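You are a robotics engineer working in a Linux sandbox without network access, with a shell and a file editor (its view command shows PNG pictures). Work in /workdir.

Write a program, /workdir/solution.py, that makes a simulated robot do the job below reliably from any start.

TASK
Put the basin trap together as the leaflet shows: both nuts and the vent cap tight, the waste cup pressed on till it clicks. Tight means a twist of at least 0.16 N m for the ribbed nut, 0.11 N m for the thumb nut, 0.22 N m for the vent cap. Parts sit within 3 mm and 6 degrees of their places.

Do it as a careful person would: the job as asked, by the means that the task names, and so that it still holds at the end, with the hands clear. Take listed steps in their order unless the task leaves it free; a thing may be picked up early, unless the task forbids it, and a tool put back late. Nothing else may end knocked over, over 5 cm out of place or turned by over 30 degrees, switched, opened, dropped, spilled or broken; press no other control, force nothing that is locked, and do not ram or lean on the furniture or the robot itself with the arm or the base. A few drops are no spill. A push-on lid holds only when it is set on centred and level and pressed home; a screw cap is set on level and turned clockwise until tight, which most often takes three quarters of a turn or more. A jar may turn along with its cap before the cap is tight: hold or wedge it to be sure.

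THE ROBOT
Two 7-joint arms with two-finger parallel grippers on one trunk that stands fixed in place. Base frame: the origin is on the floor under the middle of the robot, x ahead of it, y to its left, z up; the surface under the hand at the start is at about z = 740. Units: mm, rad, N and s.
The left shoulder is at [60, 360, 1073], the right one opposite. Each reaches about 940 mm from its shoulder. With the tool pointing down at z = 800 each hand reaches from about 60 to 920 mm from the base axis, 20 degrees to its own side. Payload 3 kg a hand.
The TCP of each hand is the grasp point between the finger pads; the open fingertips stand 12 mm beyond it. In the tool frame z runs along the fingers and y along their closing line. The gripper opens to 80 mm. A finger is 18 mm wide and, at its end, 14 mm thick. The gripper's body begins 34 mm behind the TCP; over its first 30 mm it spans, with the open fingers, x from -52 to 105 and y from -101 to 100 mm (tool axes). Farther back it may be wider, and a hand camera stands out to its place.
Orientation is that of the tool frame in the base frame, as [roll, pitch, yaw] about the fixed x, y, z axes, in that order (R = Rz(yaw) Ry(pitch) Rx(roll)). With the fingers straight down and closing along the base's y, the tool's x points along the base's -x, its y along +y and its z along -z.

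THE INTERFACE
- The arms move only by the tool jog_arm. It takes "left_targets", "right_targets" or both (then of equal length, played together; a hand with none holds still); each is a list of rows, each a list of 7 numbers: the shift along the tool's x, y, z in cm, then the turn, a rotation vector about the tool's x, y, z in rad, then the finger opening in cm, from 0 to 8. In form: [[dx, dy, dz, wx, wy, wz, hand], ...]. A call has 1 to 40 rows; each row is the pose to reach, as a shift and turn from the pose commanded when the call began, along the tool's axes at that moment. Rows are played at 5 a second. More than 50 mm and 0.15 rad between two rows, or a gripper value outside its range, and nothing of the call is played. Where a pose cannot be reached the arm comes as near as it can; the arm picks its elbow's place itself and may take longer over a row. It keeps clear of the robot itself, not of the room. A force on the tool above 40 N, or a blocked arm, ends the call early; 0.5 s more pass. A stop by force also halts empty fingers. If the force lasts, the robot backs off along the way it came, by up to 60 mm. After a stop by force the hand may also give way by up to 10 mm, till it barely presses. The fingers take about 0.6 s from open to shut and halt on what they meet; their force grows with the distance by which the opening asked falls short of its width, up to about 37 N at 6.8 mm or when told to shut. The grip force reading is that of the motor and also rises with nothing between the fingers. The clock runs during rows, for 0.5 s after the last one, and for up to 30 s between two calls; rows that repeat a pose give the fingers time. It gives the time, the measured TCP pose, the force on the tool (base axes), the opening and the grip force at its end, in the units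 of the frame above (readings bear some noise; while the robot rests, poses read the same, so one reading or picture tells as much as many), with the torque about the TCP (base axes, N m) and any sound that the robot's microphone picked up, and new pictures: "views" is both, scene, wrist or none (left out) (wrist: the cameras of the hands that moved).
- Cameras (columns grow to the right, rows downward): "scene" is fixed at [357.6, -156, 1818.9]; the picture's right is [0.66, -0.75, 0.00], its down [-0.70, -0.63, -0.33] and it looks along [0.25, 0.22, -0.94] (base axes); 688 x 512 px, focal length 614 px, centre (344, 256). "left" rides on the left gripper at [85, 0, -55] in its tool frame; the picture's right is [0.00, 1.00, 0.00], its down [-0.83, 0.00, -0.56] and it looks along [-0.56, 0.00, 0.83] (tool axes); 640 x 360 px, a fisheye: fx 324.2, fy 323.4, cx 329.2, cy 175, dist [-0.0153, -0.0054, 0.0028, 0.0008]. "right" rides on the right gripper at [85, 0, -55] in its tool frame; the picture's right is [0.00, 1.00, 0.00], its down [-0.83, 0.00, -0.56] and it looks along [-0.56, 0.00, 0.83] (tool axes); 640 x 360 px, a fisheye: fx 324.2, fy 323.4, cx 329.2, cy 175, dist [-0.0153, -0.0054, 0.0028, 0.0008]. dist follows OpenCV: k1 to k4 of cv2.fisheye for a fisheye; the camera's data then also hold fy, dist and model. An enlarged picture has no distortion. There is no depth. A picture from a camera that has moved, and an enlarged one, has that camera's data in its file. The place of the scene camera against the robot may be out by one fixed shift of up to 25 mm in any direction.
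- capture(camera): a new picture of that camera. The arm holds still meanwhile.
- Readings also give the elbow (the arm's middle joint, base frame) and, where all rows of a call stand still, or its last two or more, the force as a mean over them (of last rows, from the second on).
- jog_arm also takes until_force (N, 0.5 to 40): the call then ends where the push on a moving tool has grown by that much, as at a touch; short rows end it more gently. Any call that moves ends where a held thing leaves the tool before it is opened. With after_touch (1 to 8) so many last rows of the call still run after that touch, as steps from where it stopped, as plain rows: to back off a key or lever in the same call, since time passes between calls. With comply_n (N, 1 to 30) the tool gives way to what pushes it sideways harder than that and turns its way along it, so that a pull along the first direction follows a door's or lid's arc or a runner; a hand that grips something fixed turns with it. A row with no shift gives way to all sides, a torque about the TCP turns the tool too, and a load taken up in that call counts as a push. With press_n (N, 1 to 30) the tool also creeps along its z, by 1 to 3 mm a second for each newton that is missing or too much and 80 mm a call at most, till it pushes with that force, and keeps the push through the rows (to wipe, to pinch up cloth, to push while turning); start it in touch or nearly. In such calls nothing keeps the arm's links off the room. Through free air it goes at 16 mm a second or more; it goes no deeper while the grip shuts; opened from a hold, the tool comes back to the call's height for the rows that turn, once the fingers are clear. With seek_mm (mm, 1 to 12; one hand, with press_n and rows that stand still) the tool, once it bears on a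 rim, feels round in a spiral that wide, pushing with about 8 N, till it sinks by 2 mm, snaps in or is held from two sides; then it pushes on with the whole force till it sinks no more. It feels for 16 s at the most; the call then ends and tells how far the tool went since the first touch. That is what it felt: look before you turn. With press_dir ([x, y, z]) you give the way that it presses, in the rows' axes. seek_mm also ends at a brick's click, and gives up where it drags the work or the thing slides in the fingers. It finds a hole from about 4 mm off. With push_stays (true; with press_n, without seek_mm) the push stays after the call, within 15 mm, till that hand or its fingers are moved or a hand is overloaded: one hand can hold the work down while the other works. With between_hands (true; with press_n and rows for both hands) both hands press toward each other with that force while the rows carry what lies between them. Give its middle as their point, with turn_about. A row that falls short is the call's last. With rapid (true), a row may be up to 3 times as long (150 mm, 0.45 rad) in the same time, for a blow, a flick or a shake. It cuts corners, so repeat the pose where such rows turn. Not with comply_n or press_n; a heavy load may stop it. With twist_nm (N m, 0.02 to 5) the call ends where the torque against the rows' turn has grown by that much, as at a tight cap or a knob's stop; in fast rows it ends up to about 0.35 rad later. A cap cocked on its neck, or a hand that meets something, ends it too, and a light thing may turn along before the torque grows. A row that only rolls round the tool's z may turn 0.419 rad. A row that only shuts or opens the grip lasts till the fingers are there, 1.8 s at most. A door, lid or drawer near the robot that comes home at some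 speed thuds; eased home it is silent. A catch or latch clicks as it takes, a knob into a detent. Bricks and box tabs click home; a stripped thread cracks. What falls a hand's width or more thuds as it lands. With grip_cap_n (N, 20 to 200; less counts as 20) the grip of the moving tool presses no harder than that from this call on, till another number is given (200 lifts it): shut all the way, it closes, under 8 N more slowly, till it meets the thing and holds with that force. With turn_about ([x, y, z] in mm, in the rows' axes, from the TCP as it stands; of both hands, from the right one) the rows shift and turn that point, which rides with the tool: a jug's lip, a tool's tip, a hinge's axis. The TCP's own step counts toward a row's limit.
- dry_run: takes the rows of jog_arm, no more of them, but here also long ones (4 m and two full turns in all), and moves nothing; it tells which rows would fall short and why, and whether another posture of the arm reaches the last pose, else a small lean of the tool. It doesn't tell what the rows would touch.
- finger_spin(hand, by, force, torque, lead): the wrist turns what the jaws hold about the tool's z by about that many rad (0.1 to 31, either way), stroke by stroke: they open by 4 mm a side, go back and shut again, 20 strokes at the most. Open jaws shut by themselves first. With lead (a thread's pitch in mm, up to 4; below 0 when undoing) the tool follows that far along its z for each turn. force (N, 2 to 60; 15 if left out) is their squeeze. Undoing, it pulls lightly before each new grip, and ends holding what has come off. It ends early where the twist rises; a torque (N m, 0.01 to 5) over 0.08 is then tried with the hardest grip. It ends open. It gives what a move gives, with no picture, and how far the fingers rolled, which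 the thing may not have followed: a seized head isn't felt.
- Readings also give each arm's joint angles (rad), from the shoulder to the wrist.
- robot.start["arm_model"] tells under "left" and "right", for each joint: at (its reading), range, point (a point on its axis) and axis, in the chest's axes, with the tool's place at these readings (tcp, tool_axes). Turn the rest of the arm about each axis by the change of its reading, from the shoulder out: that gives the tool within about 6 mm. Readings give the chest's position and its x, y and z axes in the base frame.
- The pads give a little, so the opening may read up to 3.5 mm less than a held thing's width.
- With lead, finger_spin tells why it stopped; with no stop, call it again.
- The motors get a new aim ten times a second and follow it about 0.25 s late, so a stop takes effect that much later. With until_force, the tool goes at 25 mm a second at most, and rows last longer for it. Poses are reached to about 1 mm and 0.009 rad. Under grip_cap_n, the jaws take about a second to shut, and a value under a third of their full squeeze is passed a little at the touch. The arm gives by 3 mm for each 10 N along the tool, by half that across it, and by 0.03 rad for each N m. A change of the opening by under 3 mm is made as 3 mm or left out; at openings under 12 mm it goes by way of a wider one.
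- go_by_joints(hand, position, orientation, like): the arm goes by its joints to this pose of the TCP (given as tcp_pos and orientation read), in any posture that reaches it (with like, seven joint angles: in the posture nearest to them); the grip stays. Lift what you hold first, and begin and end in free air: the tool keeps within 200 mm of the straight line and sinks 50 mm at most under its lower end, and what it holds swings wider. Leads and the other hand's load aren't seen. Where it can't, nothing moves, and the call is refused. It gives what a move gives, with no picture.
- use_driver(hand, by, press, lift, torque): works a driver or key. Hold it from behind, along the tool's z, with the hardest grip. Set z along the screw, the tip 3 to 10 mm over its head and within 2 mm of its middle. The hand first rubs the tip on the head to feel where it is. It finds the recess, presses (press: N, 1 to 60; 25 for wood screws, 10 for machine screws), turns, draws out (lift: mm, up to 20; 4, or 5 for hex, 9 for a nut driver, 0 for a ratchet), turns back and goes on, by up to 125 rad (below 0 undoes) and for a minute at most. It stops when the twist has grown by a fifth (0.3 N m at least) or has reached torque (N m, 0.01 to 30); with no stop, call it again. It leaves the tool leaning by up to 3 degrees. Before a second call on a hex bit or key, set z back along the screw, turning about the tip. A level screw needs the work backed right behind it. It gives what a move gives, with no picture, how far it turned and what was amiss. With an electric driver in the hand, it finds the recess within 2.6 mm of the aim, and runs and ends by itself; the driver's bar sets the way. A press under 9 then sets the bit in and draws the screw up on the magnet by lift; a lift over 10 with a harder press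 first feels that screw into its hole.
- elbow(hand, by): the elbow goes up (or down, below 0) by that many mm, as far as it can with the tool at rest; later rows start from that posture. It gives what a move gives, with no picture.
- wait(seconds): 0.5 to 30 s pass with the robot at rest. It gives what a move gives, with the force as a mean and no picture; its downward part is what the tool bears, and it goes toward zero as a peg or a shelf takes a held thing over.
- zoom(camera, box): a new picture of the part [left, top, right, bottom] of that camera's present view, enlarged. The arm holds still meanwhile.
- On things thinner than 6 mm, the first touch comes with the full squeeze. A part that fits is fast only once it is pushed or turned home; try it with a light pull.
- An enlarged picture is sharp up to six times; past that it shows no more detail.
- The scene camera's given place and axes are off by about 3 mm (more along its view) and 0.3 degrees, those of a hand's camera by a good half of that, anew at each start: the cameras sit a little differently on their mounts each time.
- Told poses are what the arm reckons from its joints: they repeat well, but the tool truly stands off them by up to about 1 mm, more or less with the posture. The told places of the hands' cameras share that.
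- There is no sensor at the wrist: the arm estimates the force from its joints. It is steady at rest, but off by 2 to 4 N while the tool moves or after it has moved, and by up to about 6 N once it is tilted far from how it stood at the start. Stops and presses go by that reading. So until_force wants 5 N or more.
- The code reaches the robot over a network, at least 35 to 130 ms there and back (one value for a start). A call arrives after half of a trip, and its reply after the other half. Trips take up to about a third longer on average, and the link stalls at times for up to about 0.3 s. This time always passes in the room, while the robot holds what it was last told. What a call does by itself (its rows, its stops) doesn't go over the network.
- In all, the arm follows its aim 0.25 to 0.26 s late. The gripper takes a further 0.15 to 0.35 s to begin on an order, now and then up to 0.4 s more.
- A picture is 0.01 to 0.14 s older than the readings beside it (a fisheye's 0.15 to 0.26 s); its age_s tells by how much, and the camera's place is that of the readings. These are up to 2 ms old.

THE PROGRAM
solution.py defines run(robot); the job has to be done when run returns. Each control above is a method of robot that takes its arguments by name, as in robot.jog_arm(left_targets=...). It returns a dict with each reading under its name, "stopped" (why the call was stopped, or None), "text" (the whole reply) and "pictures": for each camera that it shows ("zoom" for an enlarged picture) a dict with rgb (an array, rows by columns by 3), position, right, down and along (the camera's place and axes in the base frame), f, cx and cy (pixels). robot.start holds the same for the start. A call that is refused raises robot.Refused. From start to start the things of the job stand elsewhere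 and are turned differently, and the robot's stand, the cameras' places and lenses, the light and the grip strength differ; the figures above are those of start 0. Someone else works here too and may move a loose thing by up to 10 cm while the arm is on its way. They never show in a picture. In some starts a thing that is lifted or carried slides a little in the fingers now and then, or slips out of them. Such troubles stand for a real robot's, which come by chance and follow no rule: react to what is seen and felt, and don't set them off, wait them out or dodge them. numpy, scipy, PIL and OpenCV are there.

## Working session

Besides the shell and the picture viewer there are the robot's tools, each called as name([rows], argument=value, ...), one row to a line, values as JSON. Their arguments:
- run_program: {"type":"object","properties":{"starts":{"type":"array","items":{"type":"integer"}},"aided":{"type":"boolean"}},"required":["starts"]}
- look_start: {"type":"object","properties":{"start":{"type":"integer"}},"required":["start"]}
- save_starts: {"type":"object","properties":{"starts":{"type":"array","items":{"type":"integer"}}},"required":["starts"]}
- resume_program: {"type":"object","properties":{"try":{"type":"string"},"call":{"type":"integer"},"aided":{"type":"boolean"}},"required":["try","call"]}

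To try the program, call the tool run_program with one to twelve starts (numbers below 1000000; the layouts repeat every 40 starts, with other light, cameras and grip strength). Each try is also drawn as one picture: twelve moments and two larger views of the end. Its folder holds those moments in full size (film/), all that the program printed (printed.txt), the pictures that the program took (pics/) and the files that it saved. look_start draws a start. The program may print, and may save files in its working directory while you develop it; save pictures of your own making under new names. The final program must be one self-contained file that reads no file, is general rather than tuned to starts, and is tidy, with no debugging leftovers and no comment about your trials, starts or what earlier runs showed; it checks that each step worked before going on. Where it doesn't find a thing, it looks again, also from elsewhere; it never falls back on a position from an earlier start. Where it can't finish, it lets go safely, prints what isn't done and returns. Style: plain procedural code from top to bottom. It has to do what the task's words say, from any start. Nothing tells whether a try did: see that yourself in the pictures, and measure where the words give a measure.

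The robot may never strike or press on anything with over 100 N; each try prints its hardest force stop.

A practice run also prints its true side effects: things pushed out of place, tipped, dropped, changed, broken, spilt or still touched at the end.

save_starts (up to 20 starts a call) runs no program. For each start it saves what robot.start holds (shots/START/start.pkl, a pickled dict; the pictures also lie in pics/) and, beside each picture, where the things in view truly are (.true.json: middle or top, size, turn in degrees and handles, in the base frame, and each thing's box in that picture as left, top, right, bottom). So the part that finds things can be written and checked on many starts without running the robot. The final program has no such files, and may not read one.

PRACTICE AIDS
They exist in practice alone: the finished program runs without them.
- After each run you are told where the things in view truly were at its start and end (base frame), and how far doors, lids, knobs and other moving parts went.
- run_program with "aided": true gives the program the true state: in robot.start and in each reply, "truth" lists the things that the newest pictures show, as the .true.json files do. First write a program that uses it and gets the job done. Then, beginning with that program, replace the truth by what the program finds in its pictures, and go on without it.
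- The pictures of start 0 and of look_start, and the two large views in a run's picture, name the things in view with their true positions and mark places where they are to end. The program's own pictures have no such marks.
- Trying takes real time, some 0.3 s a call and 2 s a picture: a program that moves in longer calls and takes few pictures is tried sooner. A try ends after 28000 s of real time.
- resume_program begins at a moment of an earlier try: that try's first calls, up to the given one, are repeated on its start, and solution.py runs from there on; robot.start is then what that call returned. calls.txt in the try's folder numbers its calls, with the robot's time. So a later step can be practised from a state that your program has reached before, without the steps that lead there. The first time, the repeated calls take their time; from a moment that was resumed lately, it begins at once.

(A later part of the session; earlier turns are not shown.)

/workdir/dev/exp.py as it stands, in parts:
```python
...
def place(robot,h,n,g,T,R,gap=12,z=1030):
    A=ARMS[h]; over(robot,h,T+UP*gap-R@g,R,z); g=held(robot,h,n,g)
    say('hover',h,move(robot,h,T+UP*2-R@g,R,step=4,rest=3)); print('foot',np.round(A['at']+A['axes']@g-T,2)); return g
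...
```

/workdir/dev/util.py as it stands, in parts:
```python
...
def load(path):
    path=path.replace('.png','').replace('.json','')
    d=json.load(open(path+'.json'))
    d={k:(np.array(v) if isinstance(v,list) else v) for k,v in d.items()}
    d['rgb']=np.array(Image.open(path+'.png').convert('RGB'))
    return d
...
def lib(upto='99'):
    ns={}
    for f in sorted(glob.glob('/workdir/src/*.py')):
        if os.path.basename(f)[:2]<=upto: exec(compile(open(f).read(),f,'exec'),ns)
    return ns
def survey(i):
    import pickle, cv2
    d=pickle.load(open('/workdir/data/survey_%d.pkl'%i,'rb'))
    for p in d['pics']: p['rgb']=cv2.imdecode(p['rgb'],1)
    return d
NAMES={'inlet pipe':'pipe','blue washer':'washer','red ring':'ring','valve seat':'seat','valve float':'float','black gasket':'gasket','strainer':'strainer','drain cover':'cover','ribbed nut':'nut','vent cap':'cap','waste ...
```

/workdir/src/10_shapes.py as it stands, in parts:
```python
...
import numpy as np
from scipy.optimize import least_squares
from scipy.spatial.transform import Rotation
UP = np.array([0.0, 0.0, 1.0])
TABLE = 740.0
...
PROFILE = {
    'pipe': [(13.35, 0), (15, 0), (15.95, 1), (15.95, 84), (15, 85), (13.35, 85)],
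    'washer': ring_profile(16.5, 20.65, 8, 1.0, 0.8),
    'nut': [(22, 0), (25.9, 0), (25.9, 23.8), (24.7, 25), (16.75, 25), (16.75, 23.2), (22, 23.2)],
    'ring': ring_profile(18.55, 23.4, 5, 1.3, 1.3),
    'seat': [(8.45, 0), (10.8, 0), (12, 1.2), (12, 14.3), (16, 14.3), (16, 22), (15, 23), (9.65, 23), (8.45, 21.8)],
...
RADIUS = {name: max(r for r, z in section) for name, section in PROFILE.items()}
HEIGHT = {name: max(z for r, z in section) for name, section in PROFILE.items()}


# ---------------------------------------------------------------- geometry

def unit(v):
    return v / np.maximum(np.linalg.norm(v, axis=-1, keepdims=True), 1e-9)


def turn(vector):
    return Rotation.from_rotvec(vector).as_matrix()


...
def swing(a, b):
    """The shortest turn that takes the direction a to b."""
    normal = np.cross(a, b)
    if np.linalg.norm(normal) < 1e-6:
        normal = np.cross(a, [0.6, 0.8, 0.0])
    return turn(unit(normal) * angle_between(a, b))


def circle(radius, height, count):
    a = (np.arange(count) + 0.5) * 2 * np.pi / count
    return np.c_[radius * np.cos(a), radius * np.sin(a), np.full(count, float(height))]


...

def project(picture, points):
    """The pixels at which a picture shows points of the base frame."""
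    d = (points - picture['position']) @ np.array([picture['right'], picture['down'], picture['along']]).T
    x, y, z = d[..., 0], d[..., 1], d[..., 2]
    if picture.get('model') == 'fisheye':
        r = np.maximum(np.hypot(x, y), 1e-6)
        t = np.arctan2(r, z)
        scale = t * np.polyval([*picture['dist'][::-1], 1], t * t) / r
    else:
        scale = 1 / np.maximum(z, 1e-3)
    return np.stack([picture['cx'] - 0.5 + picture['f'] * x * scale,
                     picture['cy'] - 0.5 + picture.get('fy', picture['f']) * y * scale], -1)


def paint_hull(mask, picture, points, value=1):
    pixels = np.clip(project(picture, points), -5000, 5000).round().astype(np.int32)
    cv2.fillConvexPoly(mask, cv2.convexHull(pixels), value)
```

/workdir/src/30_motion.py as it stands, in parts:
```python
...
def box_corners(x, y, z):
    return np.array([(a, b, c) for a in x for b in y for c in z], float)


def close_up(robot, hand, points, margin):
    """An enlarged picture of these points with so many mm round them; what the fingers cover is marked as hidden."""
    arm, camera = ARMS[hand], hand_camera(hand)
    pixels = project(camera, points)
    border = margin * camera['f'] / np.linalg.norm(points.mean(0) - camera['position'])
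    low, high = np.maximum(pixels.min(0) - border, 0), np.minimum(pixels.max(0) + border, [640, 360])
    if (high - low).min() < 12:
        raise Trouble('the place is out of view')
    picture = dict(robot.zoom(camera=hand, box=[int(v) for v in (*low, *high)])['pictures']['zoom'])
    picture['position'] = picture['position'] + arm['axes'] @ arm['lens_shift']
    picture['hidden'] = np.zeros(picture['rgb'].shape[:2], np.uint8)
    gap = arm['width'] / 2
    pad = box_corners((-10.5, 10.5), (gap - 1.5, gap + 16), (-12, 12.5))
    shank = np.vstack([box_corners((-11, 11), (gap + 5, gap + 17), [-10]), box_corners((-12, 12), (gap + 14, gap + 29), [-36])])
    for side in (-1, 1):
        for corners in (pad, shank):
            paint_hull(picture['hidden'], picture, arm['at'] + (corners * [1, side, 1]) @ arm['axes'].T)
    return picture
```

View /workdir/pics/s3.png

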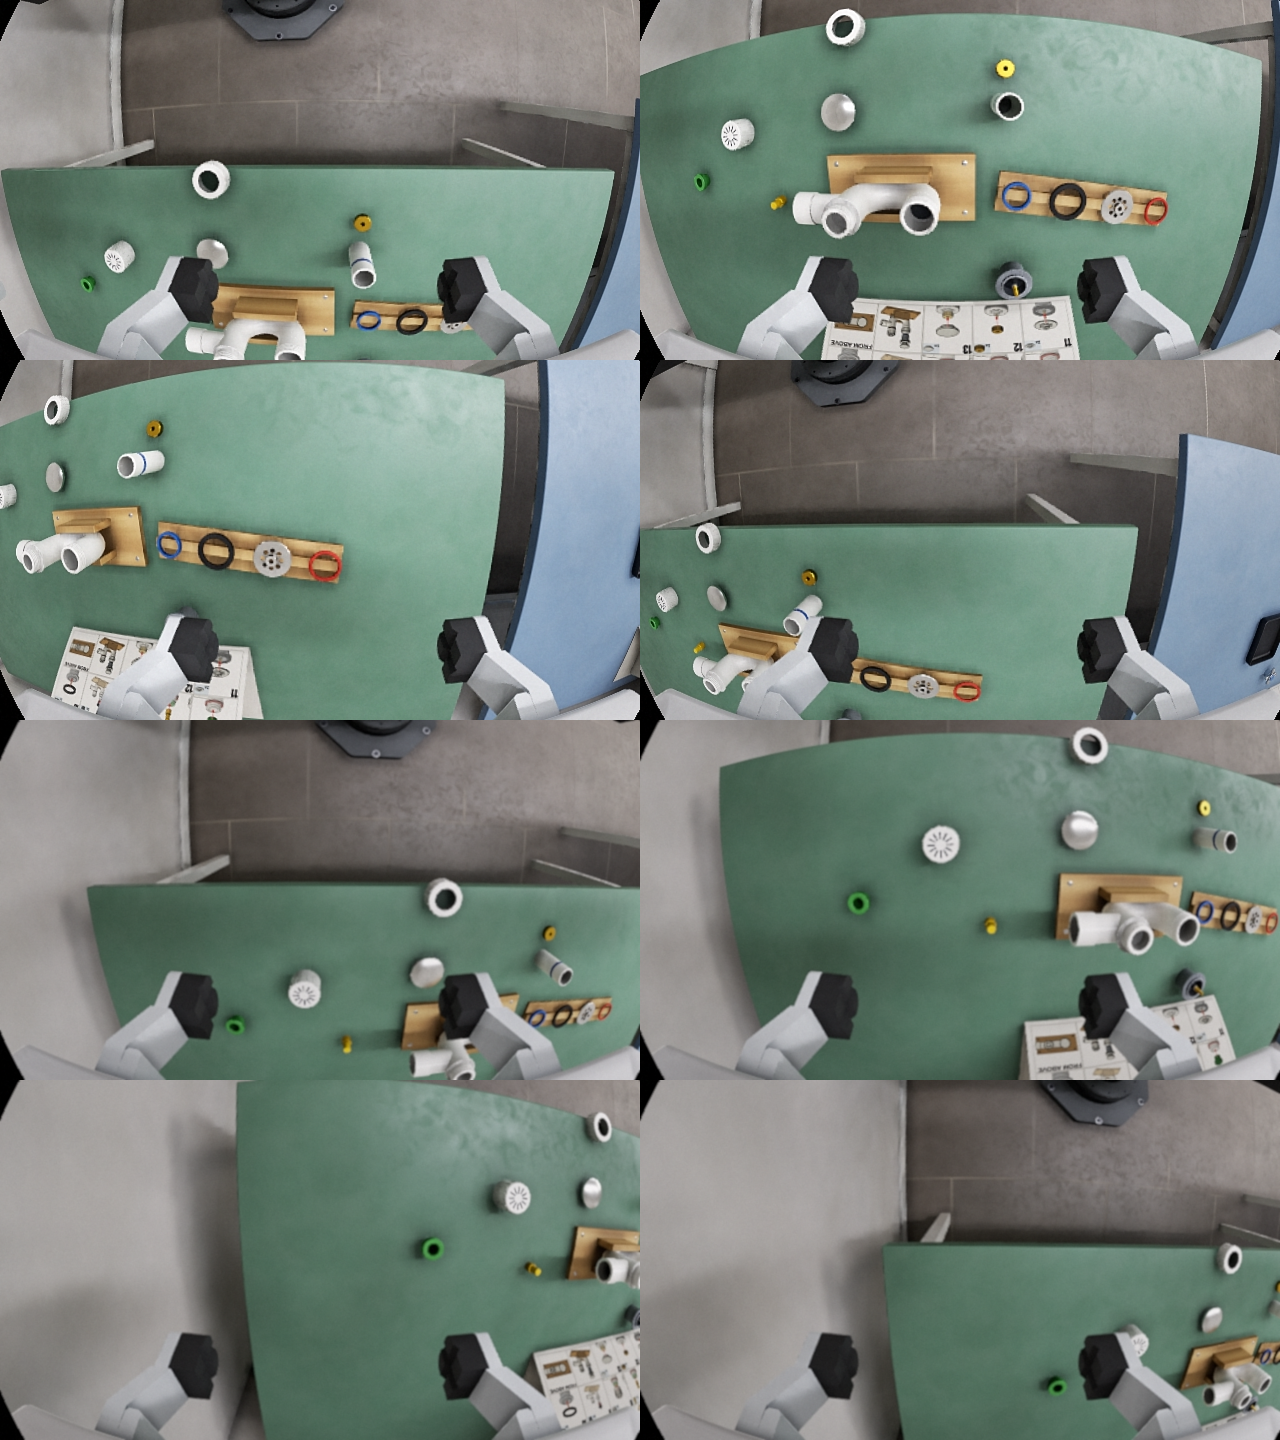

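```bash
cd /workdir; cat > src/40_survey.py <<'E'
# ---------------------------------------------------------------- finding things in wide pictures

# log(green / red), log(green / blue) and log(green), each less that of the table top: middles, then spreads.
COLOURS = {
    'table': ((0, 0, -0.1), (0.09, 0.08, 0.45)),
    'white': ((-0.25, -0.18, 0.3), (0.06, 0.07, 0.45)),
    'dark': ((-0.28, -0.14, -1.2), (0.1, 0.11, 0.45)),
    'wood': ((-0.47, 0.19, 0), (0.1, 0.13, 0.45)),
    'blue': ((-0.1, -0.58, -0.35), (0.16, 0.17, 0.4)),
    'red': ((-1.05, 0.08, -0.5), (0.22, 0.16, 0.4)),
    'green': ((0.3, 0.42, 0.0), (0.16, 0.15, 0.45)),
    'yellow': ((-0.43, 1.15, 0.1), (0.17, 0.36, 0.5)),
}
LOOKS = {'pipe': ('white', 'dark', 'blue'), 'washer': ('blue',), 'nut': ('white', 'dark'), 'ring': ('red',),
         'seat': ('green',), 'float': ('yellow',), 'cap': ('white', 'dark'), 'cup': ('white', 'dark', 'yellow'),
         'gasket': ('dark',), 'strainer': ('white', 'dark'), 'thumb': ('yellow',), 'cover': ('white', 'dark')}

# The things that stay on the table are told by patches seen from above: colour, height, x and y ranges, weight.
# Their x points away from the robot and their y to its left.
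PATCHES = {
    'trap': [('wood', 12, (-50, 50), (-110, 110), 2), ('wood', 12, (-62, 62), (-122, 122), -1),
             ('white', 100, (-18, 18), (-125, 62), 2), ('white', 100, (-30, 30), (-137, 74), -1)],
    'board': [('wood', 11, (-30, 30), (-145, 145), 2), ('wood', 11, (-40, 40), (-155, 155), -1),
              ('table', 11, (-30, 30), (-145, 145), -2), ('table', 11, (-40, 40), (-155, 155), 1)],
    'leaflet': [('table', 0, (-116, -96), (-210, 210), 1), ('table', 0, (-96, -76), (-210, 210), -1),
                ('white', 0, (-96, -76), (-210, 210), 0.5),
                ('table', 40, (-86, -46), (-230, 230), 1), ('table', 40, (-86, -46), (-210, 210), -1.5)],
}
# Their solid blocks: x, y and z ranges.
BLOCKS = {
    'trap': [((-50, 50), (-110, 110), (0, 12)), ((-34, 34), (-55, 55), (0, 66)), ((-24, 24), (-69, 69), (0, 122)),
             ((-24, 24), (-132, -45), (76, 128)), ((-21, 21), (-66, -24), (0, 145))],
    'board': [((-30, 30), (-145, 145), (0, 17))],
    'leaflet': [((-97 + 0.5 * z, 97), (-210, 210), (z, z + 11)) for z in range(0, 260, 11)],
}
CELL = 3.0
GRID = np.stack(np.meshgrid(np.arange(240, 1200, CELL), np.arange(-760, 860, CELL), indexing='ij'), -1)

FIXTURES = {}  # name: (middle of its foot, yaw)
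PARTS = {}  # name of a loose part: (foot, axis)


def placed(name, points):
    """Points of a fixture's own frame in the base frame."""
    middle, yaw = FIXTURES[name]
    return middle + np.asarray(points, float) @ turn(UP * yaw).T


def ground(point):
    """The height of what a part would lie on at this place."""
    for name in ('trap', 'board'):
        middle, yaw = FIXTURES[name]
        x, y, z = BLOCKS[name][0]
        if (np.abs((point - middle) @ turn(UP * yaw))[:2] < [x[1], y[1]]).all():
            return TABLE + z[1]
    return TABLE


def colour_maps(rgb):
    """For each colour, how likely each pixel is to be of it."""
    light = np.log(cv2.GaussianBlur(rgb.astype(np.float32), (0, 0), 0.6) + 10)
    tint = np.dstack([light[..., 1] - light[..., 0], light[..., 1] - light[..., 2], light[..., 1]])
    greenish = (tint[..., 0] > 0.12) & (tint[..., 1] > 0.03)
    if greenish.any():
        tint -= np.median(tint[greenish], 0)
    near = {colour: (1 + (((tint - np.float32(middle)) / np.float32(spread)) ** 2).sum(2) / 6) ** -5
            for colour, (middle, spread) in COLOURS.items()}
    total = sum(near.values()) + 1e-5
    return {colour: m / total for colour, m in near.items()}


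def as_view(picture, hand_at, hand_axes, width):
    """A hand's wide picture with its colour maps; what the hand itself covers is marked as hidden."""
    view = dict(picture, colours=colour_maps(picture['rgb']))
    view['hidden'] = cv2.dilate(finger_mask(view, hand_at, hand_axes, width), np.ones((9, 9), np.uint8))
    view['hidden'][-36:] = 1
    view['hidden'][:, :16] = 1
    view['hidden'][:, -16:] = 1
    return view


def from_above(views, colours, z):
    """How much of these colours the views show, on the whole, at each cell of the level z."""
    points = np.dstack([GRID, np.full(GRID.shape[:2], z)])
    total, count = 0, 0.05
    for view in views:
        levels = view.setdefault('levels', {})
        if z not in levels:
            pixels = project(view, points).astype(np.float32)
            steep = unit(view['position'] - points)[..., 2].astype(np.float32)
            levels[z] = pixels, steep ** 4 * cv2.remap(1 - view['hidden'], pixels, None, cv2.INTER_NEAREST)
        pixels, weight = levels[z]
        total = total + weight * cv2.remap(sum(view['colours'][c] for c in colours), pixels, None, cv2.INTER_LINEAR)
        count = count + weight
    return total / count


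def find_fixture(views, name, allowed):
    """The foot's middle, the yaw and the fit (0 to 1) of the place among the allowed cells that suits a fixture best."""
    patches = PATCHES[name]
    maps = {(colour, z): from_above(views, [colour], TABLE + z) for colour, z, *_ in patches}
    reach = np.arange(-84, 85) * CELL
    x, y = np.meshgrid(reach, reach, indexing='ij')
    best = -1, None, None
    for yaw in np.radians(np.arange(-40, 41, 2)):
        u, v = x * np.cos(yaw) + y * np.sin(yaw), y * np.cos(yaw) - x * np.sin(yaw)
        kernels = {key: np.zeros(x.shape, np.float32) for key in maps}
        for colour, z, (u0, u1), (v0, v1), weight in patches:
            inside = np.minimum(np.minimum(u - u0, u1 - u), np.minimum(v - v0, v1 - v))
            kernels[colour, z] += weight * np.clip(inside / CELL + 0.5, 0, 1)
        score = sum(cv2.filter2D(maps[key], -1, kernels[key], borderType=cv2.BORDER_CONSTANT) for key in maps)
        score = np.where(allowed, score / sum(np.maximum(k, 0).sum() for k in kernels.values()), -1)
        if score.max() > best[0]:
            best = float(score.max()), np.r_[GRID.reshape(-1, 2)[score.argmax()], TABLE], yaw
    return best[1], best[2], best[0]


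def hide_fixtures(view):
    """Marks what the trap's body and the leaflet cover in a view as hidden."""
    for name, blocks in (('trap', BLOCKS['trap'][1:]), ('leaflet', BLOCKS['leaflet'])):
        for x, y, z in blocks:
            cuts = np.linspace(*y, 7)
            for piece in zip(cuts, cuts[1:]):
                paint_hull(view['hidden'], view, placed(name, box_corners(x, piece, z)))
    view['levels'] = {}


def outline_fit(views, name, foot, axis):
    """Shifts a part over the table to where its outline best bounds its colour in all views. Gives the foot and the fit."""
    rings = foot + SKIN[name] @ swing(UP, axis).T
    middle = foot + axis * HEIGHT[name] / 2
    shifts = np.array([(x, y, 0) for x in range(-14, 15) for y in range(-14, 15)], float)
    total, count = np.zeros(len(shifts)), 0.15
    for view in views:
        pixels = project(view, rings)
        low, high = pixels.min((0, 1)).astype(int) - 4, pixels.max((0, 1)).astype(int) + 6
        if (low < -20).any() or (high > [660, 380]).any():
            continue
        shape = np.zeros((high - low)[::-1], np.uint8)
        cv2.polylines(shape, np.round((pixels - low) * 16).astype(np.int32), True, 1, shift=4)
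        shape = cv2.morphologyEx(shape, cv2.MORPH_CLOSE, np.ones((2, 2), np.uint8), anchor=(0, 0))
        inner = (shape - 0.8 * cv2.erode(shape, np.ones((7, 7), np.uint8))).astype(np.float32)
        outer = (cv2.dilate(shape, np.ones((7, 7), np.uint8)) - shape).astype(np.float32)
        size, centre = tuple(int(n) for n in high - low + 60), tuple(float(c) for c in (low + high - 1) / 2)
        seen = cv2.getRectSubPix(1 - view['hidden'].astype(np.float32), size, centre)
        seen[:max(0, 30 - low[1])] = 0
        colour = seen * cv2.getRectSubPix(sum(view['colours'][c] for c in LOOKS[name]), size, centre)
        sums = [cv2.matchTemplate(m, band / band.sum(), cv2.TM_CCORR) for band in (inner, outer) for m in (colour, seen)]
        u, v = np.clip(project(view, middle + shifts) - project(view, middle) + 30.5, 0, 60).astype(int).T
        inside, inside_seen, outside, outside_seen = (s[v, u] for s in sums)
        weight = (inside_seen * outside_seen) * unit(view['position'] - middle)[2] ** 2
        total += weight * (inside / (inside_seen + 0.01) - outside / (outside_seen + 0.01))
        count = count + weight
    best = np.argmax(total / count)
    return foot + shifts[best], float((total / count)[best])


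def likely_places(views, name, count):
    """Places on the table where a spot of the part's colour and size stands out."""
    spots = from_above(views, LOOKS[name], TABLE + 18)
    size = RADIUS[name] / CELL
    spots = cv2.GaussianBlur(spots, (0, 0), 0.7 * size) - cv2.GaussianBlur(spots, (0, 0), 1.6 * size)
    on_table = cv2.GaussianBlur(from_above(views, ('table', 'wood'), TABLE), (0, 0), 35 / CELL) > 0.25
    peaks = np.flatnonzero((spots == cv2.dilate(spots, np.ones((9, 9), np.uint8))) & (spots > 0.015) & on_table)
    return [np.r_[GRID.reshape(-1, 2)[k], TABLE] for k in peaks[np.argsort(-spots.ravel()[peaks])][:count]]
E
python3 - <<'E'
import re
s=open('/workdir/src/30_motion.py').read()
a=s.index("    picture['hidden'] = np.zeros(picture['rgb'].shape[:2], np.uint8)")
s=s[:a]+"    picture['hidden'] = finger_mask(picture, arm['at'], arm['axes'], arm['width'])\n    return picture\n\n\n"
s=s.replace("def close_up(", '''def finger_mask(picture, at, axes, width):
    """What a hand's own fingers cover in its picture."""
    mask, gap = np.zeros(picture['rgb'].shape[:2], np.uint8), width / 2
    pad = box_corners((-10.5, 10.5), (gap - 1.5, gap + 16), (-12, 12.5))
    shank = np.vstack([box_corners((-11, 11), (gap + 5, gap + 17), [-10]), box_corners((-12, 12), (gap + 14, gap + 29), [-36])])
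    for side in (-1, 1):
        for corners in (pad, shank):
            paint_hull(mask, picture, at + (corners * [1, side, 1]) @ axes.T)
    return mask


def close_up(''')
open('/workdir/src/30_motion.py','w').write(s)
s=open('/workdir/src/10_shapes.py').read()
s=s.replace("def project(picture", '''def skin(name):
    """Circles on a part's surface, about a millimetre apart."""
    section = np.array(PROFILE[name], float)
    return np.array([circle(*(a + (b - a) * s), 20) for a, b in zip(section, np.roll(section, -1, 0))
                     for s in np.arange(0, 1, 1 / np.ceil(np.linalg.norm(b - a)))])


SKIN = {name: skin(name) for name in PROFILE}


def project(picture''')
open('/workdir/src/10_shapes.py','w').write(s)
E
cat > dev/t_sur.py <<'E'
import sys,time; sys.path.insert(0,'dev')
from util import *; import cv2
L=lib('40'); globals().update(L)
np.set_printoptions(suppress=True,linewidth=200)
out={}
for i in [int(a) for a in sys.argv[1:]]:
    d=survey(i); T={NAMES[k]:t for k,t in d['truth'].items()}; t0=time.time()
    views=[as_view(p,p['at'],p['axes'],80) for p in d['pics']]
    m,y,q=find_fixture(views,'trap',True); FIXTURES['trap']=m,y; s='%2d trap %s %.0f %.2f'%(i,m[:2],np.degrees(y),q)
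    far=np.linalg.norm(GRID-m[:2],axis=-1)
    m2,y2,q=find_fixture(views,'board',far>150); FIXTURES['board']=m2,y2; s+=' board %s %.0f %.2f'%(m2[:2]-T['board']['centre'][:2],np.degrees(y2)-T['board']['yaw']-90,q)
    m3,y3,q=find_fixture(views,'leaflet',(GRID[...,0]>m[0]+120)&(far<500)); FIXTURES['leaflet']=m3,y3
    tl=T.get('leaflet',dict(centre=[0,0,0],yaw=-90)); s+=' leaflet %s %.0f %.2f rel %s'%(m3[:2]-tl['centre'][:2],np.degrees(y3)-tl['yaw']-90,q,(m3-m)[:2])
    print(s,'%.1fs'%(time.time()-t0)); out[i]=dict(FIXTURES)
import pickle
if len(out)>10: pickle.dump(out,open('data/fixtures.pkl','wb'))
E
python3 dev/t_sur.py $(seq 0 19)
```

```text
 0 trap [690.  71.] 0 0.52 board [-3. -2.] 0 0.59 leaflet [ 3. -1.] 0 0.79 rel [276. -66.] 2.6s
 1 trap [591. -79.] 0 0.50 board [0. 0.] 1 0.61 leaflet [2. 3.] -1 0.80 rel [ 288. -111.] 2.3s
 2 trap [537. -28.] 0 0.52 board [0. 2.] -1 0.59 leaflet [-1.  2.] 0 0.82 rel [249. 108.] 2.3s
 3 trap [591. -79.] 0 0.51 board [ 2. -2.] 0 0.60 leaflet [ 0. -5.] -1 0.81 rel [216. -90.] 2.4s
 4 trap [687. -31.] 0 0.54 board [-1. -6.] 0 0.60 leaflet [-3. -8.] -1 0.81 rel [318. -87.] 2.4s
 5 trap [591. 119.] 0 0.51 board [-1. -2.] 1 0.62 leaflet [2. 1.] 0 0.83 rel [ 264. -123.] 2.4s
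 6 trap [639.  23.] 0 0.54 board [-2.  2.] -1 0.62 leaflet [0. 1.] 0 0.87 rel [306. -57.] 2.4s
 7 trap [ 537. -229.] 0 0.56 board [0. 0.] 0 0.62 leaflet [2. 3.] -1 0.83 rel [294. -96.] 2.4s
 8 trap [690. -28.] 0 0.53 board [-3. -2.] 0 0.60 leaflet [1. 0.] -1 0.84 rel [288.  42.] 2.4s
 9 trap [540. -28.] 0 0.53 board [-1. -3.] 0 0.61 leaflet [ 2. -1.] 0 0.81 rel [303. -96.] 2.4s
10 trap [489. -79.] 0 0.55 board [-3. -3.] 0 0.62 leaflet [-1. -4.] 0 0.80 rel [288. -90.] 2.4s
11 trap [591.  71.] 0 0.51 board [-3. -3.] -1 0.60 leaflet [ 0. -2.] 0 0.83 rel [ 246. -132.] 2.4s
12 trap [639. -25.] 0 0.52 board [-3.  3.] 0 0.61 leaflet [ 0. -1.] 1 0.80 rel [ 279. -165.] 2.4s
13 trap [738. -28.] 0 0.53 board [-1. -3.] -1 0.62 leaflet [ 4. -6.] 0 0.79 rel [ 231. -156.] 2.4s
14 trap [642. -28.] 0 0.54 board [ 4. -2.] 1 0.61 leaflet [ 2. -1.] -1 0.82 rel [327.  60.] 2.4s
15 trap [687.  71.] 0 0.53 board [-3. -3.] 0 0.60 leaflet [0. 2.] 0 0.81 rel [339.  30.] 2.4s
16 trap [591.  71.] 0 0.51 board [-1.  0.] 0 0.60 leaflet [ 2. -4.] 0 0.83 rel [339. -24.] 2.4s
17 trap [588. -28.] 0 0.49 board [-5. -1.] 0 0.58 leaflet [-2.  2.] 0 0.80 rel [ 252. -117.] 2.4s
18 trap [786.  71.] 0 0.54 board [-1.  0.] -1 0.62 leaflet [1092.  146.] 0 0.71 rel [306.  75.] 2.3s
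19 trap [639. 122.] 0 0.52 board [-3. -1.] -1 0.61 leaflet [-1. -3.] 0 0.83 rel [243. -36.] 2.3s
```

```bash
cd /workdir; cat > dev/t_parts.py <<'E'
import sys,time,pickle; sys.path.insert(0,'dev')
from util import *; import cv2
L=lib('40'); globals().update(L)
np.set_printoptions(suppress=True,linewidth=200)
FX=pickle.load(open('data/fixtures.pkl','rb'))
for i in [int(a) for a in sys.argv[1:]]:
    d=survey(i); T={NAMES[k]:t for k,t in d['truth'].items()}; t0=time.time()
    views=[as_view(p,p['at'],p['axes'],80) for p in d['pics']]; FIXTURES.update(FX[i])
    for v in views: hide_fixtures(v)
    s='%2d'%i
    for n in LOOKS:
        c=[]
        for p in likely_places(views,n,10):
            p[2]=ground(p); f,q=outline_fit(views,n,p,UP); c.append((q,f))
        tr=np.array(T[n]['centre'][:2]); good=[(q,np.linalg.norm(f[:2]-tr)) for q,f in c if np.linalg.norm(f[:2]-tr)<12]
        bad=max([q for q,f in c if np.linalg.norm(f[:2]-tr)>=12]+[0])
        g=max(good+[(0,99)])
        s+=' %s %2.0f/%2.0f(%.0f)%s'%(n[:4],g[0]*100,bad*100,g[1],'!' if g[0]<bad+.03 else ' ')
    print(s,'%.1fs'%(time.time()-t0))
E
python3 dev/t_parts.py $(seq 0 19)
```

```text
 0 pipe 65/32(2)  wash 65/ 2(3)  nut 58/44(4)  ring 68/ 4(1)  seat 53/ 0(4)  floa 59/42(1)  cap 71/48(4)  cup 66/49(3)  gask  0/18(99)! stra 65/50(1)  thum 62/40(4)  cove 71/50(4)  1.5s
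 1 pipe 64/31(3)  wash 59/ 3(4)  nut 57/44(4)  ring 64/ 4(4)  seat 68/ 0(4)  floa 71/47(3)  cap 67/56(3)  cup 59/53(3)  gask 41/ 9(4)  stra 64/45(3)  thum 68/38(4)  cove 70/53(3)  1.3s
 2 pipe 70/33(4)  wash 72/ 3(3)  nut 58/48(4)  ring 71/ 2(3)  seat 66/ 0(3)  floa 64/47(3)  cap 70/50(1)  cup 72/51(5)  gask 52/20(4)  stra 66/57(3)  thum 69/36(3)  cove 67/62(1)  1.2s
 3 pipe 60/28(3)  wash 55/ 2(3)  nut 52/45(4)  ring 53/ 3(4)  seat 63/ 0(2)  floa 74/46(3)  cap 68/55(2)  cup 57/53(5)  gask 43/ 9(4)  stra 60/42(5)  thum 66/45(3)  cove 70/47(2)  1.2s
 4 pipe 70/30(4)  wash 64/ 4(3)  nut 59/43(2)  ring 68/ 2(4)  seat 64/ 0(2)  floa 66/48(3)  cap 71/50(2)  cup 65/50(3)  gask 45/17(2)  stra 73/49(2)  thum 76/35(2)  cove 74/52(1)  1.2s
 5 pipe 55/30(3)  wash 69/ 1(3)  nut 59/43(4)  ring 74/ 3(2)  seat 68/ 4(6)  floa 72/47(3)  cap 67/49(4)  cup 61/51(4)  gask  0/13(99)! stra 67/37(3)  thum 70/36(4)  cove 62/53(4)  1.1s
 6 pipe 63/25(2)  wash 69/ 2(3)  nut 62/42(3)  ring 67/ 3(2)  seat 74/ 0(4)  floa 72/41(4)  cap 73/43(4)  cup 68/50(2)  gask 42/17(3)  stra 69/47(4)  thum 74/40(4)  cove 74/57(4)  1.2s
 7 pipe 67/32(1)  wash 53/ 3(3)  nut 49/43(2)  ring 55/ 3(2)  seat 63/ 5(2)  floa 75/33(3)  cap 67/55(4)  cup 57/58(2)! gask 37/14(4)  stra 60/48(3)  thum 54/44(2)  cove 66/51(3)  1.3s
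 8 pipe 69/32(2)  wash 68/ 3(1)  nut 63/45(2)  ring 69/ 5(2)  seat 72/ 3(4)  floa 72/45(3)  cap 77/51(3)  cup 63/56(3)  gask  0/18(99)! stra 72/46(4)  thum 75/42(4)  cove 75/57(3)  1.2s
 9 pipe 67/31(2)  wash 61/ 3(2)  nut 59/43(3)  ring 69/ 3(1)  seat 61/ 0(5)  floa 68/46(3)  cap 76/52(4)  cup 60/55(2)  gask  0/19(99)! stra 58/42(2)  thum 73/35(5)  cove 62/51(4)  1.2s
10 pipe 54/28(2)  wash 58/ 1(2)  nut 53/44(2)  ring 66/ 3(0)  seat 52/ 0(0)  floa 72/47(2)  cap 64/53(2)  cup 63/53(1)  gask 47/11(1)  stra 62/42(1)  thum 60/40(1)  cove 73/54(1)  1.4s
11 pipe 63/32(1)  wash 59/ 2(2)  nut 61/41(0)  ring 73/ 3(1)  seat 65/ 0(4)  floa 74/42(4)  cap 56/53(4)  cup 69/54(1)  gask  0/18(99)! stra 73/43(1)  thum 66/41(4)  cove 61/53(3)  1.4s
12 pipe 66/33(3)  wash 67/ 3(3)  nut 60/45(3)  ring 67/ 6(4)  seat 70/ 0(3)  floa 68/47(1)  cap 71/53(1)  cup 67/60(2)  gask 37/20(3)  stra 68/44(5)  thum 68/37(4)  cove 65/52(1)  1.2s
13 pipe 64/36(1)  wash 55/ 2(1)  nut 54/46(3)  ring 56/ 3(1)  seat 67/ 0(3)  floa 76/49(2)  cap 68/58(5)  cup 62/59(1)! gask  0/18(99)! stra 57/42(2)  thum 66/42(4)  cove 70/56(5)  1.2s
14 pipe 67/30(5)  wash 59/ 2(5)  nut 53/43(6)  ring 67/ 3(7)  seat 68/ 0(3)  floa 68/39(4)  cap 69/50(4)  cup 60/53(5)  gask 47/18(7)  stra 65/48(6)  thum 56/38(3)  cove 65/48(4)  1.2s
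15 pipe 62/32(2)  wash 57/ 3(3)  nut 55/44(3)  ring 56/ 4(1)  seat 60/ 0(6)  floa 53/44(3)  cap 59/46(2)  cup 66/54(2)  gask  0/16(99)! stra 58/38(2)  thum 56/31(3)  cove 62/55(3)  1.2s
16 pipe 61/28(4)  wash 76/ 1(4)  nut 64/46(4)  ring 69/ 4(3)  seat 63/ 0(3)  floa 76/42(3)  cap 70/53(1)  cup 69/47(3)  gask  0/17(99)! stra 71/50(3)  thum 68/42(4)  cove 72/60(2)  1.2s
17 pipe 56/31(2)  wash 56/ 4(2)  nut 56/49(1)  ring 54/ 4(1)  seat 64/ 2(0)  floa 66/44(1)  cap 66/50(0)  cup 62/54(1)  gask  0/20(99)! stra 62/57(1)  thum 68/36(1)  cove 70/60(0)  1.1s
18 pipe 62/28(2)  wash 67/ 3(2)  nut 46/42(3)  ring 66/ 2(2)  seat 74/ 0(1)  floa 72/46(2)  cap 75/41(2)  cup 57/53(4)  gask  0/16(99)! stra 64/42(2)  thum 69/41(3)  cove 66/48(2)  1.2s
19 pipe 67/28(2)  wash 72/ 2(2)  nut 59/42(2)  ring 69/ 3(2)  seat 62/ 0(3)  floa 62/41(3)  cap 73/47(4)  cup 64/50(2)  gask 43/14(3)  stra 72/45(3)  thum 72/39(3)  cove 65/57(2)  1.1s
```

```bash
cd /workdir; python3 - <<'E'
s=open('/workdir/src/40_survey.py').read()
a=s.index("def likely_places")
s=s[:a]+'''def likely_places(views, name):
    """Places on the table where a spot of the part's colour and size stands out."""
    r = np.hypot(*np.mgrid[-16:17, -16:17]) * CELL
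    spot = (r <= RADIUS[name]) & (r >= (BORE[name] if name in RINGS else 0))
    halo = (r <= RADIUS[name] + 15) & ~spot
    spots = cv2.filter2D(from_above(views, LOOKS[name], TABLE + 18), -1, spot / spot.sum() - halo / halo.sum())
    on_table = cv2.GaussianBlur(from_above(views, ('table', 'wood'), TABLE), (0, 0), 35 / CELL) > 0.25
    peaks = np.flatnonzero((spots == cv2.dilate(spots, np.ones((11, 11), np.uint8))) & (spots > 0.08) & on_table)
    places = [GRID.reshape(-1, 2)[k] for k in peaks[np.argsort(-spots.ravel()[peaks])][:14]]
    return [np.r_[place, ground(np.r_[place, 0])] for place in places]


def find_parts(views, names):
    """Shares the spots in the views out among these parts. Gives foot, axis and fit of each part that gets one."""
    places, found = [], {}
    for row, name in enumerate(names):
        for place in likely_places(views, name):
            foot, fit = outline_fit(views, name, place, UP)
            column = next((k for k, other in enumerate(places) if np.linalg.norm((other - foot)[:2]) < 19), len(places))
            if fit > 0.3 and fit > found.get((row, column), (0, 0, 0))[2]:
                found[row, column] = foot, UP, fit
                places += [foot] * (column == len(places))
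    fits = np.zeros((len(names), len(places)))
    for key, (foot, axis, fit) in found.items():
        fits[key] = fit
    return {names[key[0]]: found[key] for key in zip(*linear_sum_assignment(-fits ** 2)) if key in found}
'''
open('/workdir/src/40_survey.py','w').write(s)
s=open('/workdir/src/10_shapes.py').read()
s=s.replace("import least_squares","import least_squares, linear_sum_assignment")
s=s.replace("HEIGHT = {","BORE = {name: min(r for r, z in section) for name, section in PROFILE.items()}\nHEIGHT = {")
s=s.replace("\n\n\n# ---------------------------------------------------------------- geometry","\nRINGS = ('washer', 'ring', 'gasket')\n\n\n# ---------------------------------------------------------------- geometry")
open('/workdir/src/10_shapes.py','w').write(s)
E
cat > dev/t_parts.py <<'E'
import sys,time,pickle; sys.path.insert(0,'dev')
from util import *; import cv2
L=lib('40'); globals().update(L)
np.set_printoptions(suppress=True,linewidth=200)
FX=pickle.load(open('data/fixtures.pkl','rb'))
lsa=L['linear_sum_assignment']; M=[]
def spy(c):
    r,k=lsa(c); best=-c[r,k].sum(); m=9
    for a,b in zip(r,k):
        d=c.copy(); d[a,b]=0; r2,k2=lsa(d); m=min(m,best+d[r2,k2].sum())
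    q=np.sqrt(-c); M[:]=[m,min((q[a,b]-np.delete(q[:,b],a).max(),list(LOOKS)[a]) for a,b in zip(r,k))]
    return r,k
L['linear_sum_assignment']=spy
for i in [int(a) for a in sys.argv[1:]]:
    d=survey(i); T={NAMES[k]:t for k,t in d['truth'].items()}; t0=time.time()
    views=[as_view(p,p['at'],p['axes'],80) for p in d['pics']]; FIXTURES.update(FX[i])
    for v in views: hide_fixtures(v)
    F=find_parts(views,list(LOOKS))
    print('%2d'%i,' '.join('%s %2.0f(%.0f)'%(n[:4],F[n][2]*100,np.linalg.norm(F[n][0][:2]-T[n]['centre'][:2])) if n in F else n+' MISSING' for n in LOOKS),'%.2f %.2f %s'%(M[0],*M[1]),'%.1fs'%(time.time()-t0))
E
python3 dev/t_parts.py $(seq 0 19)
```

```text
 0 pipe 63(3) wash 64(3) nut 57(4) ring 67(1) seat 53(4) floa 60(2) cap 71(4) cup 66(1) gask 46(1) stra 65(1) thum 61(3) cove 71(4) 0.22 0.04 gasket 1.4s
 1 pipe 63(3) wash 61(4) nut 57(4) ring 66(4) seat 68(4) floa 71(3) cap 65(3) cup 60(3) gask 41(4) stra 64(3) thum 68(3) cove 70(3) 0.17 0.01 nut 1.3s
 2 pipe 71(4) wash 74(4) nut 58(4) ring 69(3) seat 66(3) floa 64(3) cap 70(1) cup 72(5) gask 52(4) stra 66(3) thum 68(3) cove 67(1) 0.17 -0.04 nut 1.3s
 3 pipe 60(3) wash 58(3) nut 52(4) ring 51(6) seat 64(2) floa 74(3) cap 69(2) cup 58(4) gask 43(4) stra 60(5) thum 65(2) cove 70(2) 0.19 -0.02 nut 1.3s
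 4 pipe 68(3) wash 62(3) nut 58(2) ring 70(4) seat 64(2) floa 66(3) cap 71(2) cup 65(3) gask 45(3) stra 73(2) thum 74(1) cove 74(1) 0.20 0.04 gasket 1.3s
 5 pipe 55(3) wash 69(3) nut 58(4) ring 74(2) seat 67(5) floa 72(3) cap 67(4) cup 61(4) gask 49(3) stra 67(3) thum 70(4) cove 62(4) 0.24 0.05 nut 1.2s
 6 pipe 64(2) wash 70(2) nut 62(3) ring 70(2) seat 73(4) floa 72(4) cap 73(4) cup 69(1) gask 42(2) stra 69(4) thum 74(4) cove 74(4) 0.18 0.03 gasket 1.3s
 7 pipe 67(1) wash 51(2) nut 50(2) ring 55(2) seat 63(2) floa 75(2) cap 68(4) cup 57(2) gask 38(4) stra 60(3) thum 54(2) cove 66(3) 0.14 -0.06 nut 1.2s
 8 pipe 69(2) wash 71(2) nut 62(4) ring 69(2) seat 72(4) floa 72(3) cap 76(3) cup 65(3) gask 35(3) stra 72(4) thum 75(4) cove 75(3) 0.12 0.06 nut 1.4s
 9 pipe 66(3) wash 64(2) nut 58(3) ring 69(1) seat 61(5) floa 68(3) cap 77(4) cup 60(2) gask 40(3) stra 58(2) thum 73(5) cove 62(4) 0.16 0.07 nut 1.3s
10 pipe 54(2) wash 58(2) nut 53(1) ring 64(1) seat 53(3) floa 72(2) cap 64(2) cup 64(1) gask 47(1) stra 61(1) thum 60(1) cove 73(1) 0.22 0.00 nut 1.3s
11 pipe 62(0) wash 58(1) nut 61(0) ring 72(0) seat 65(4) floa 73(4) cap 56(4) cup 69(1) gask 46(1) stra 73(1) thum 66(4) cove 61(3) 0.21 0.02 cap 1.3s
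12 pipe 66(3) wash 67(2) nut 61(5) ring 67(4) seat 72(1) floa 69(1) cap 72(1) cup 65(3) gask 38(3) stra 68(5) thum 68(4) cove 65(1) 0.14 0.09 nut 1.3s
13 pipe 64(1) wash 53(2) nut 54(2) ring 58(2) seat 67(3) floa 76(2) cap 68(4) cup 63(2) gask 39(3) stra 57(2) thum 66(4) cove 70(5) 0.15 -0.04 nut 1.4s
14 pipe 67(5) wash 59(5) nut 53(6) ring 64(6) seat 68(3) floa 68(4) cap 69(4) cup 60(5) gask 48(5) stra 66(6) thum 56(3) cove 65(4) 0.23 0.04 nut 1.4s
15 pipe 62(2) wash 57(3) nut 56(3) ring 55(1) seat 60(6) floa 53(3) cap 57(4) cup 64(2) gask 36(2) stra 58(2) thum 56(3) cove 62(3) 0.13 0.01 nut 1.4s
16 pipe 62(3) wash 76(3) nut 65(3) ring 70(3) seat 63(3) floa 76(3) cap 72(1) cup 70(3) gask 53(3) stra 71(3) thum 68(4) cove 73(1) 0.28 0.04 nut 1.3s
17 pipe 56(2) wash 56(2) nut 56(1) ring 54(1) seat 64(0) floa 66(1) cap 68(1) cup 62(1) gask 34(2) stra 62(1) thum 68(1) cove 70(0) 0.11 -0.03 nut 1.4s
18 pipe 62(2) wash 67(2) nut 46(2) ring 66(2) seat 74(1) floa 72(2) cap 75(2) cup 57(4) gask 44(2) stra 64(2) thum 69(3) cove 66(2) 0.20 0.01 gasket 1.4s
19 pipe 68(2) wash 69(2) nut 58(2) ring 69(3) seat 62(2) floa 62(3) cap 73(4) cup 64(2) gask 43(3) stra 71(3) thum 72(3) cove 66(2) 0.18 0.03 nut 1.3s
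```

```bash
cd /workdir; sed -i 's/shape - 0.8 \* cv2.erode/shape - 0.2 * cv2.erode/' src/40_survey.py; sed -i "s/'dark': ((-0.28, -0.14, -1.2), (0.1, 0.11, 0.45))/'dark': ((-0.31, -0.08, -1.15), (0.11, 0.14, 0.42))/" src/40_survey.py; python3 dev/t_parts.py $(seq 0 19); python3 dev/t_col.py | tail -16
```

```text
 0 pipe 68(3) wash 64(3) nut 58(4) ring 67(1) seat 55(4) floa 61(2) cap 74(4) cup 70(1) gask 55(1) stra 68(1) thum 64(3) cove 73(4) 0.30 0.09 nut 1.4s
 1 pipe 67(3) wash 61(4) nut 57(4) ring 66(4) seat 68(4) floa 72(3) cap 68(3) cup 64(3) gask 50(4) stra 66(3) thum 70(3) cove 72(3) 0.25 -0.02 nut 1.3s
 2 pipe 74(4) wash 74(4) nut 60(4) ring 70(3) seat 67(3) floa 66(3) cap 74(1) cup 74(5) gask 58(4) stra 67(3) thum 71(3) cove 71(1) 0.26 0.01 nut 1.3s
 3 pipe 65(3) wash 58(3) nut 54(4) ring 51(6) seat 64(2) floa 75(3) cap 72(2) cup 63(4) gask 49(4) stra 64(5) thum 68(2) cove 73(2) 0.24 -0.02 nut 1.3s
 4 pipe 70(3) wash 62(3) nut 60(2) ring 70(4) seat 64(1) floa 68(3) cap 75(2) cup 69(3) gask 55(3) stra 74(2) thum 77(1) cove 78(1) 0.30 0.06 nut 1.3s
 5 pipe 59(3) wash 69(3) nut 59(4) ring 74(2) seat 68(5) floa 73(3) cap 72(4) cup 65(4) gask 57(3) stra 69(3) thum 73(4) cove 65(4) 0.31 0.07 cap 1.2s
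 6 pipe 66(2) wash 70(2) nut 63(3) ring 70(2) seat 72(4) floa 74(4) cap 75(4) cup 72(1) gask 53(2) stra 71(4) thum 76(4) cove 77(4) 0.28 0.10 nut 1.3s
 7 pipe 71(1) wash 51(2) nut 51(2) ring 55(2) seat 63(2) floa 76(2) cap 73(4) cup 60(2) gask 46(4) stra 62(3) thum 55(2) cove 69(3) 0.21 -0.06 nut 1.2s
 8 pipe 72(2) wash 71(2) nut 61(4) ring 69(2) seat 71(4) floa 73(3) cap 78(3) cup 70(3) gask 47(3) stra 74(4) thum 77(4) cove 76(3) 0.22 0.06 nut 1.3s
 9 pipe 71(3) wash 64(2) nut 57(3) ring 69(1) seat 60(5) floa 70(3) cap 80(4) cup 63(2) gask 49(3) stra 61(2) thum 75(5) cove 66(4) 0.24 0.01 nut 1.3s
10 pipe 59(2) wash 58(2) nut 54(1) ring 64(1) seat 54(3) floa 73(2) cap 69(2) cup 67(1) gask 54(3) stra 65(2) thum 63(1) cove 76(1) 0.29 -0.04 nut 1.3s
11 pipe 65(0) wash 58(1) nut 62(0) ring 72(0) seat 66(4) floa 74(4) cap 61(4) cup 71(1) gask 54(1) stra 74(1) thum 68(4) cove 64(3) 0.29 -0.04 cap 1.3s
12 pipe 70(3) wash 67(2) nut 62(5) ring 67(4) seat 73(1) floa 70(1) cap 76(1) cup 67(3) gask 48(3) stra 70(5) thum 70(4) cove 67(1) 0.23 0.05 nut 1.3s
13 pipe 68(1) wash 53(2) nut 56(3) ring 58(2) seat 68(3) floa 77(2) cap 72(4) cup 67(2) gask 48(3) stra 62(2) thum 69(4) cove 73(5) 0.23 -0.05 nut 1.4s
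14 pipe 73(5) wash 59(5) nut 56(6) ring 64(6) seat 68(3) floa 70(4) cap 75(4) cup 65(5) gask 55(5) stra 69(6) thum 59(3) cove 69(4) 0.22 0.03 nut 1.3s
15 pipe 66(2) wash 57(3) nut 57(3) ring 55(1) seat 61(6) floa 56(3) cap 64(3) cup 68(2) gask 44(2) stra 62(2) thum 59(3) cove 66(3) 0.20 -0.02 cap 1.4s
16 pipe 64(3) wash 76(3) nut 65(3) ring 70(3) seat 64(3) floa 77(3) cap 75(1) cup 72(3) gask 61(3) stra 74(3) thum 71(4) cove 76(1) 0.37 0.06 nut 1.3s
17 pipe 59(2) wash 55(2) nut 56(1) ring 55(1) seat 64(0) floa 68(1) cap 71(1) cup 68(1) gask 43(1) stra 66(1) thum 71(1) cove 73(0) 0.19 -0.02 nut 1.3s
18 pipe 66(2) wash 68(2) nut 46(3) ring 66(2) seat 74(1) floa 73(2) cap 78(2) cup 60(2) gask 54(2) stra 67(2) thum 71(3) cove 70(1) 0.21 0.07 nut 1.4s
19 pipe 70(2) wash 69(2) nut 59(2) ring 69(3) seat 64(2) floa 64(3) cap 76(4) cup 67(2) gask 52(2) stra 73(3) thum 74(3) cove 69(2) 0.27 0.07 nut 1.3s
0 [0.27 0.26 4.86]; 1 [0.21 0.25 4.79]; 2 [0.25 0.16 4.93]; 3 [0.3  0.17 5.  ]; 4 [0.24 0.26 4.95]; 5 [0.26 0.19 5.08]; 6 [0.23 0.29 5.03]; 7 [0.21 0.29 4.89]; 8 [0.2  0.28 4.66]; 9 [0.29 0.23 4.93]; 10 [0.28 0.18 4.89]; 11 [0.25 0.24 5.  ]; 12 [0.17 0.31 4.6 ]; 13 [0.29 0.23 4.92]; 14 [0.23 0.21 5.18]; 15 [0.21 0.25 4.84]; 16 [0.29 0.15 4.78]; 17 [0.25 0.29 4.8 ]; 18 [0.26 0.14 4.99]; 19 [0.26 0.23 4.98]; 
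pipe      -0.28 -0.25 -0.23 -0.20 -0.10 | -0.22 -0.18 -0.15 -0.12 -0.05 | -0.17  0.17  0.35  0.46  0.59
washer    -0.37 -0.19 -0.06  0.04  0.17 | -0.70 -0.63 -0.55 -0.40 -0.11 | -0.78 -0.51 -0.36 -0.20  0.04
ring      -1.30 -1.18 -1.02 -0.78 -0.39 | -0.05  0.05  0.11  0.16  0.25 | -0.86 -0.68 -0.52 -0.27  0.11
seat       0.04  0.21  0.31  0.35  0.43 |  0.10  0.30  0.42  0.48  0.57 | -0.27  0.04  0.15  0.27  0.46
float     -0.51 -0.48 -0.42 -0.38 -0.33 |  0.71  1.29  1.52  1.80  2.08 | -0.40 -0.07  0.21  0.40  0.53
gasket    -0.48 -0.42 -0.36 -0.31 -0.24 | -0.15 -0.11 -0.05  0.05  0.18 | -1.44 -1.24 -1.08 -0.86 -0.44
strainer  -0.31 -0.29 -0.28 -0.27 -0.24 | -0.23 -0.17 -0.15 -0.13 -0.10 | -0.03  0.12  0.27  0.44  0.66
cover     -0.30 -0.28 -0.27 -0.26 -0.24 | -0.24 -0.17 -0.15 -0.14 -0.12 |  0.20  0.27  0.35  0.48  0.76
nut       -0.28 -0.27 -0.25 -0.24 -0.22 | -0.25 -0.22 -0.20 -0.18 -0.14 |  0.30  0.49  0.57  0.64  0.73
cap       -0.27 -0.26 -0.25 -0.24 -0.19 | -0.23 -0.21 -0.20 -0.17 -0.13 |  0.25  0.49  0.57  0.66  0.75
cup       -0.26 -0.24 -0.24 -0.23 -0.19 | -0.23 -0.22 -0.21 -0.20 -0.14 | -0.16  0.03  0.12  0.23  0.39
thumb     -0.55 -0.52 -0.47 -0.37 -0.25 |  0.21  0.75  0.97  1.16  1.31 | -0.28 -0.10  0.07  0.41  0.68
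wood      -0.99 -0.51 -0.47 -0.43 -0.29 | -0.18  0.13  0.19  0.23  0.27 | -0.55 -0.11  0.05  0.18  0.31
table     -0.32 -0.06 -0.01  0.01  0.03 | -0.12 -0.04 -0.00  0.01  0.11 | -0.30 -0.09  0.03  0.14  0.35
cupin     -0.47 -0.27 -0.24 -0.22 -0.19 | -0.25 -0.22 -0.21 -0.17  0.63 | -1.95 -1.37 -1.02 -0.74 -0.16
```

```bash
cd /workdir; python3 - <<'E'
import pickle, numpy as np
np.set_printoptions(suppress=True,linewidth=200,precision=3)
s=pickle.load(open('shots/11/start.pkl','rb'))
for h in ('left','right'):
    m=s['arm_model'][h]
    for k,v in m.items(): print(h,k,np.array(v).tolist() if k!='slides' else v)
    print(s[h+'_elbow'],s[h+'_tcp_pos'])
print(s['chest position'],s['chest axes']); print([k for k in s])
E
```

```text
left at [0.0466, -0.42028, 0.04224, 2.49826, 0.01955, 1.06378, 0.0754]
left range [[-2.86234, 2.86234], [-1.72788, 1.72788], [-2.86234, 2.86234], [0.10472, 3.03687], [-2.86234, 2.86234], [-0.57596, 3.12414], [-3.64774, 2.07694]]
left point [[60.0, 360.0, 0.0], [60.0, 360.0, 0.0], [-68.8, 366.0, 288.5], [6.2, 359.0, 322.1], [380.7, 329.0, 207.6], [380.7, 329.0, 207.6], [468.4, 322.4, 100.6]]
left axis [[0.0, 0.0, -1.0], [0.0466, 0.9989, 0.0], [0.4075, -0.019, -0.913], [0.085, 0.9962, 0.0172], [-0.8715, 0.066, 0.4859], [0.0755, 0.9971, 0.0001], [0.0004, -0.0001, 1.0]]
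left slides [False, False, False, False, False, False, False]
left tcp [468.4, 322.4, 0.6]
left tool_axes [[-1.0, 0.0002, 0.0004], [0.0002, 1.0, 0.0001], [-0.0004, 0.0001, -1.0]]
[6.0, 359.0, 1395.1] [468.5, 322.4, 1073.7]
right at [0.38397, -0.1316, 0.10647, 2.23105, 0.01553, 1.04126, 0.48014]
right range [[-2.86234, 2.86234], [-1.72788, 1.72788], [-2.86234, 2.86234], [0.10472, 3.03687], [-2.86234, 2.86234], [-0.57596, 3.12414], [-3.64774, 2.07694]]
right point [[60.0, -360.0, 0.0], [60.0, -360.0, 0.0], [21.5, -375.5, 313.3], [93.7, -336.9, 324.0], [423.7, -163.0, 201.3], [423.7, -163.0, 201.3], [501.8, -122.3, 94.4]]
right axis [[0.0, 0.0, 1.0], [-0.3747, 0.9272, 0.0], [-0.1217, -0.0492, 0.9913], [-0.4702, 0.8825, -0.0139], [0.7651, 0.3996, -0.505], [-0.4633, 0.8862, -0.0006], [0.0005, -0.0004, -1.0]]
right slides [False, False, False, False, False, False, False]
right tcp [501.8, -122.3, -5.6]
right tool_axes [[-1.0, -0.0016, -0.0005], [-0.0016, 1.0, -0.0004], [0.0005, -0.0004, -1.0]]
[93.9, -337.0, 1397.0] [501.7, -122.2, 1067.4]
[0.0, 0.1, 1073.0] [[1.0, 0.0, 0.0], [0.0, 1.0, 0.0], [0.0, 0.0, 1.0]]
['stopped', 'text', 'time_s', 'left_tcp_pos', 'left_orientation', 'left_ft_force', 'left_ft_torque', 'left_width', 'left_grip_force', 'left_joint angles', 'left_elbow', 'right_tcp_pos', 'right_orientation', 'right_ft_force', 'right_ft_torque', 'right_width', 'right_grip_force', 'right_joint angles', 'right_elbow', 'chest position', 'chest axes', 'pictures', 'arm_model']
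```

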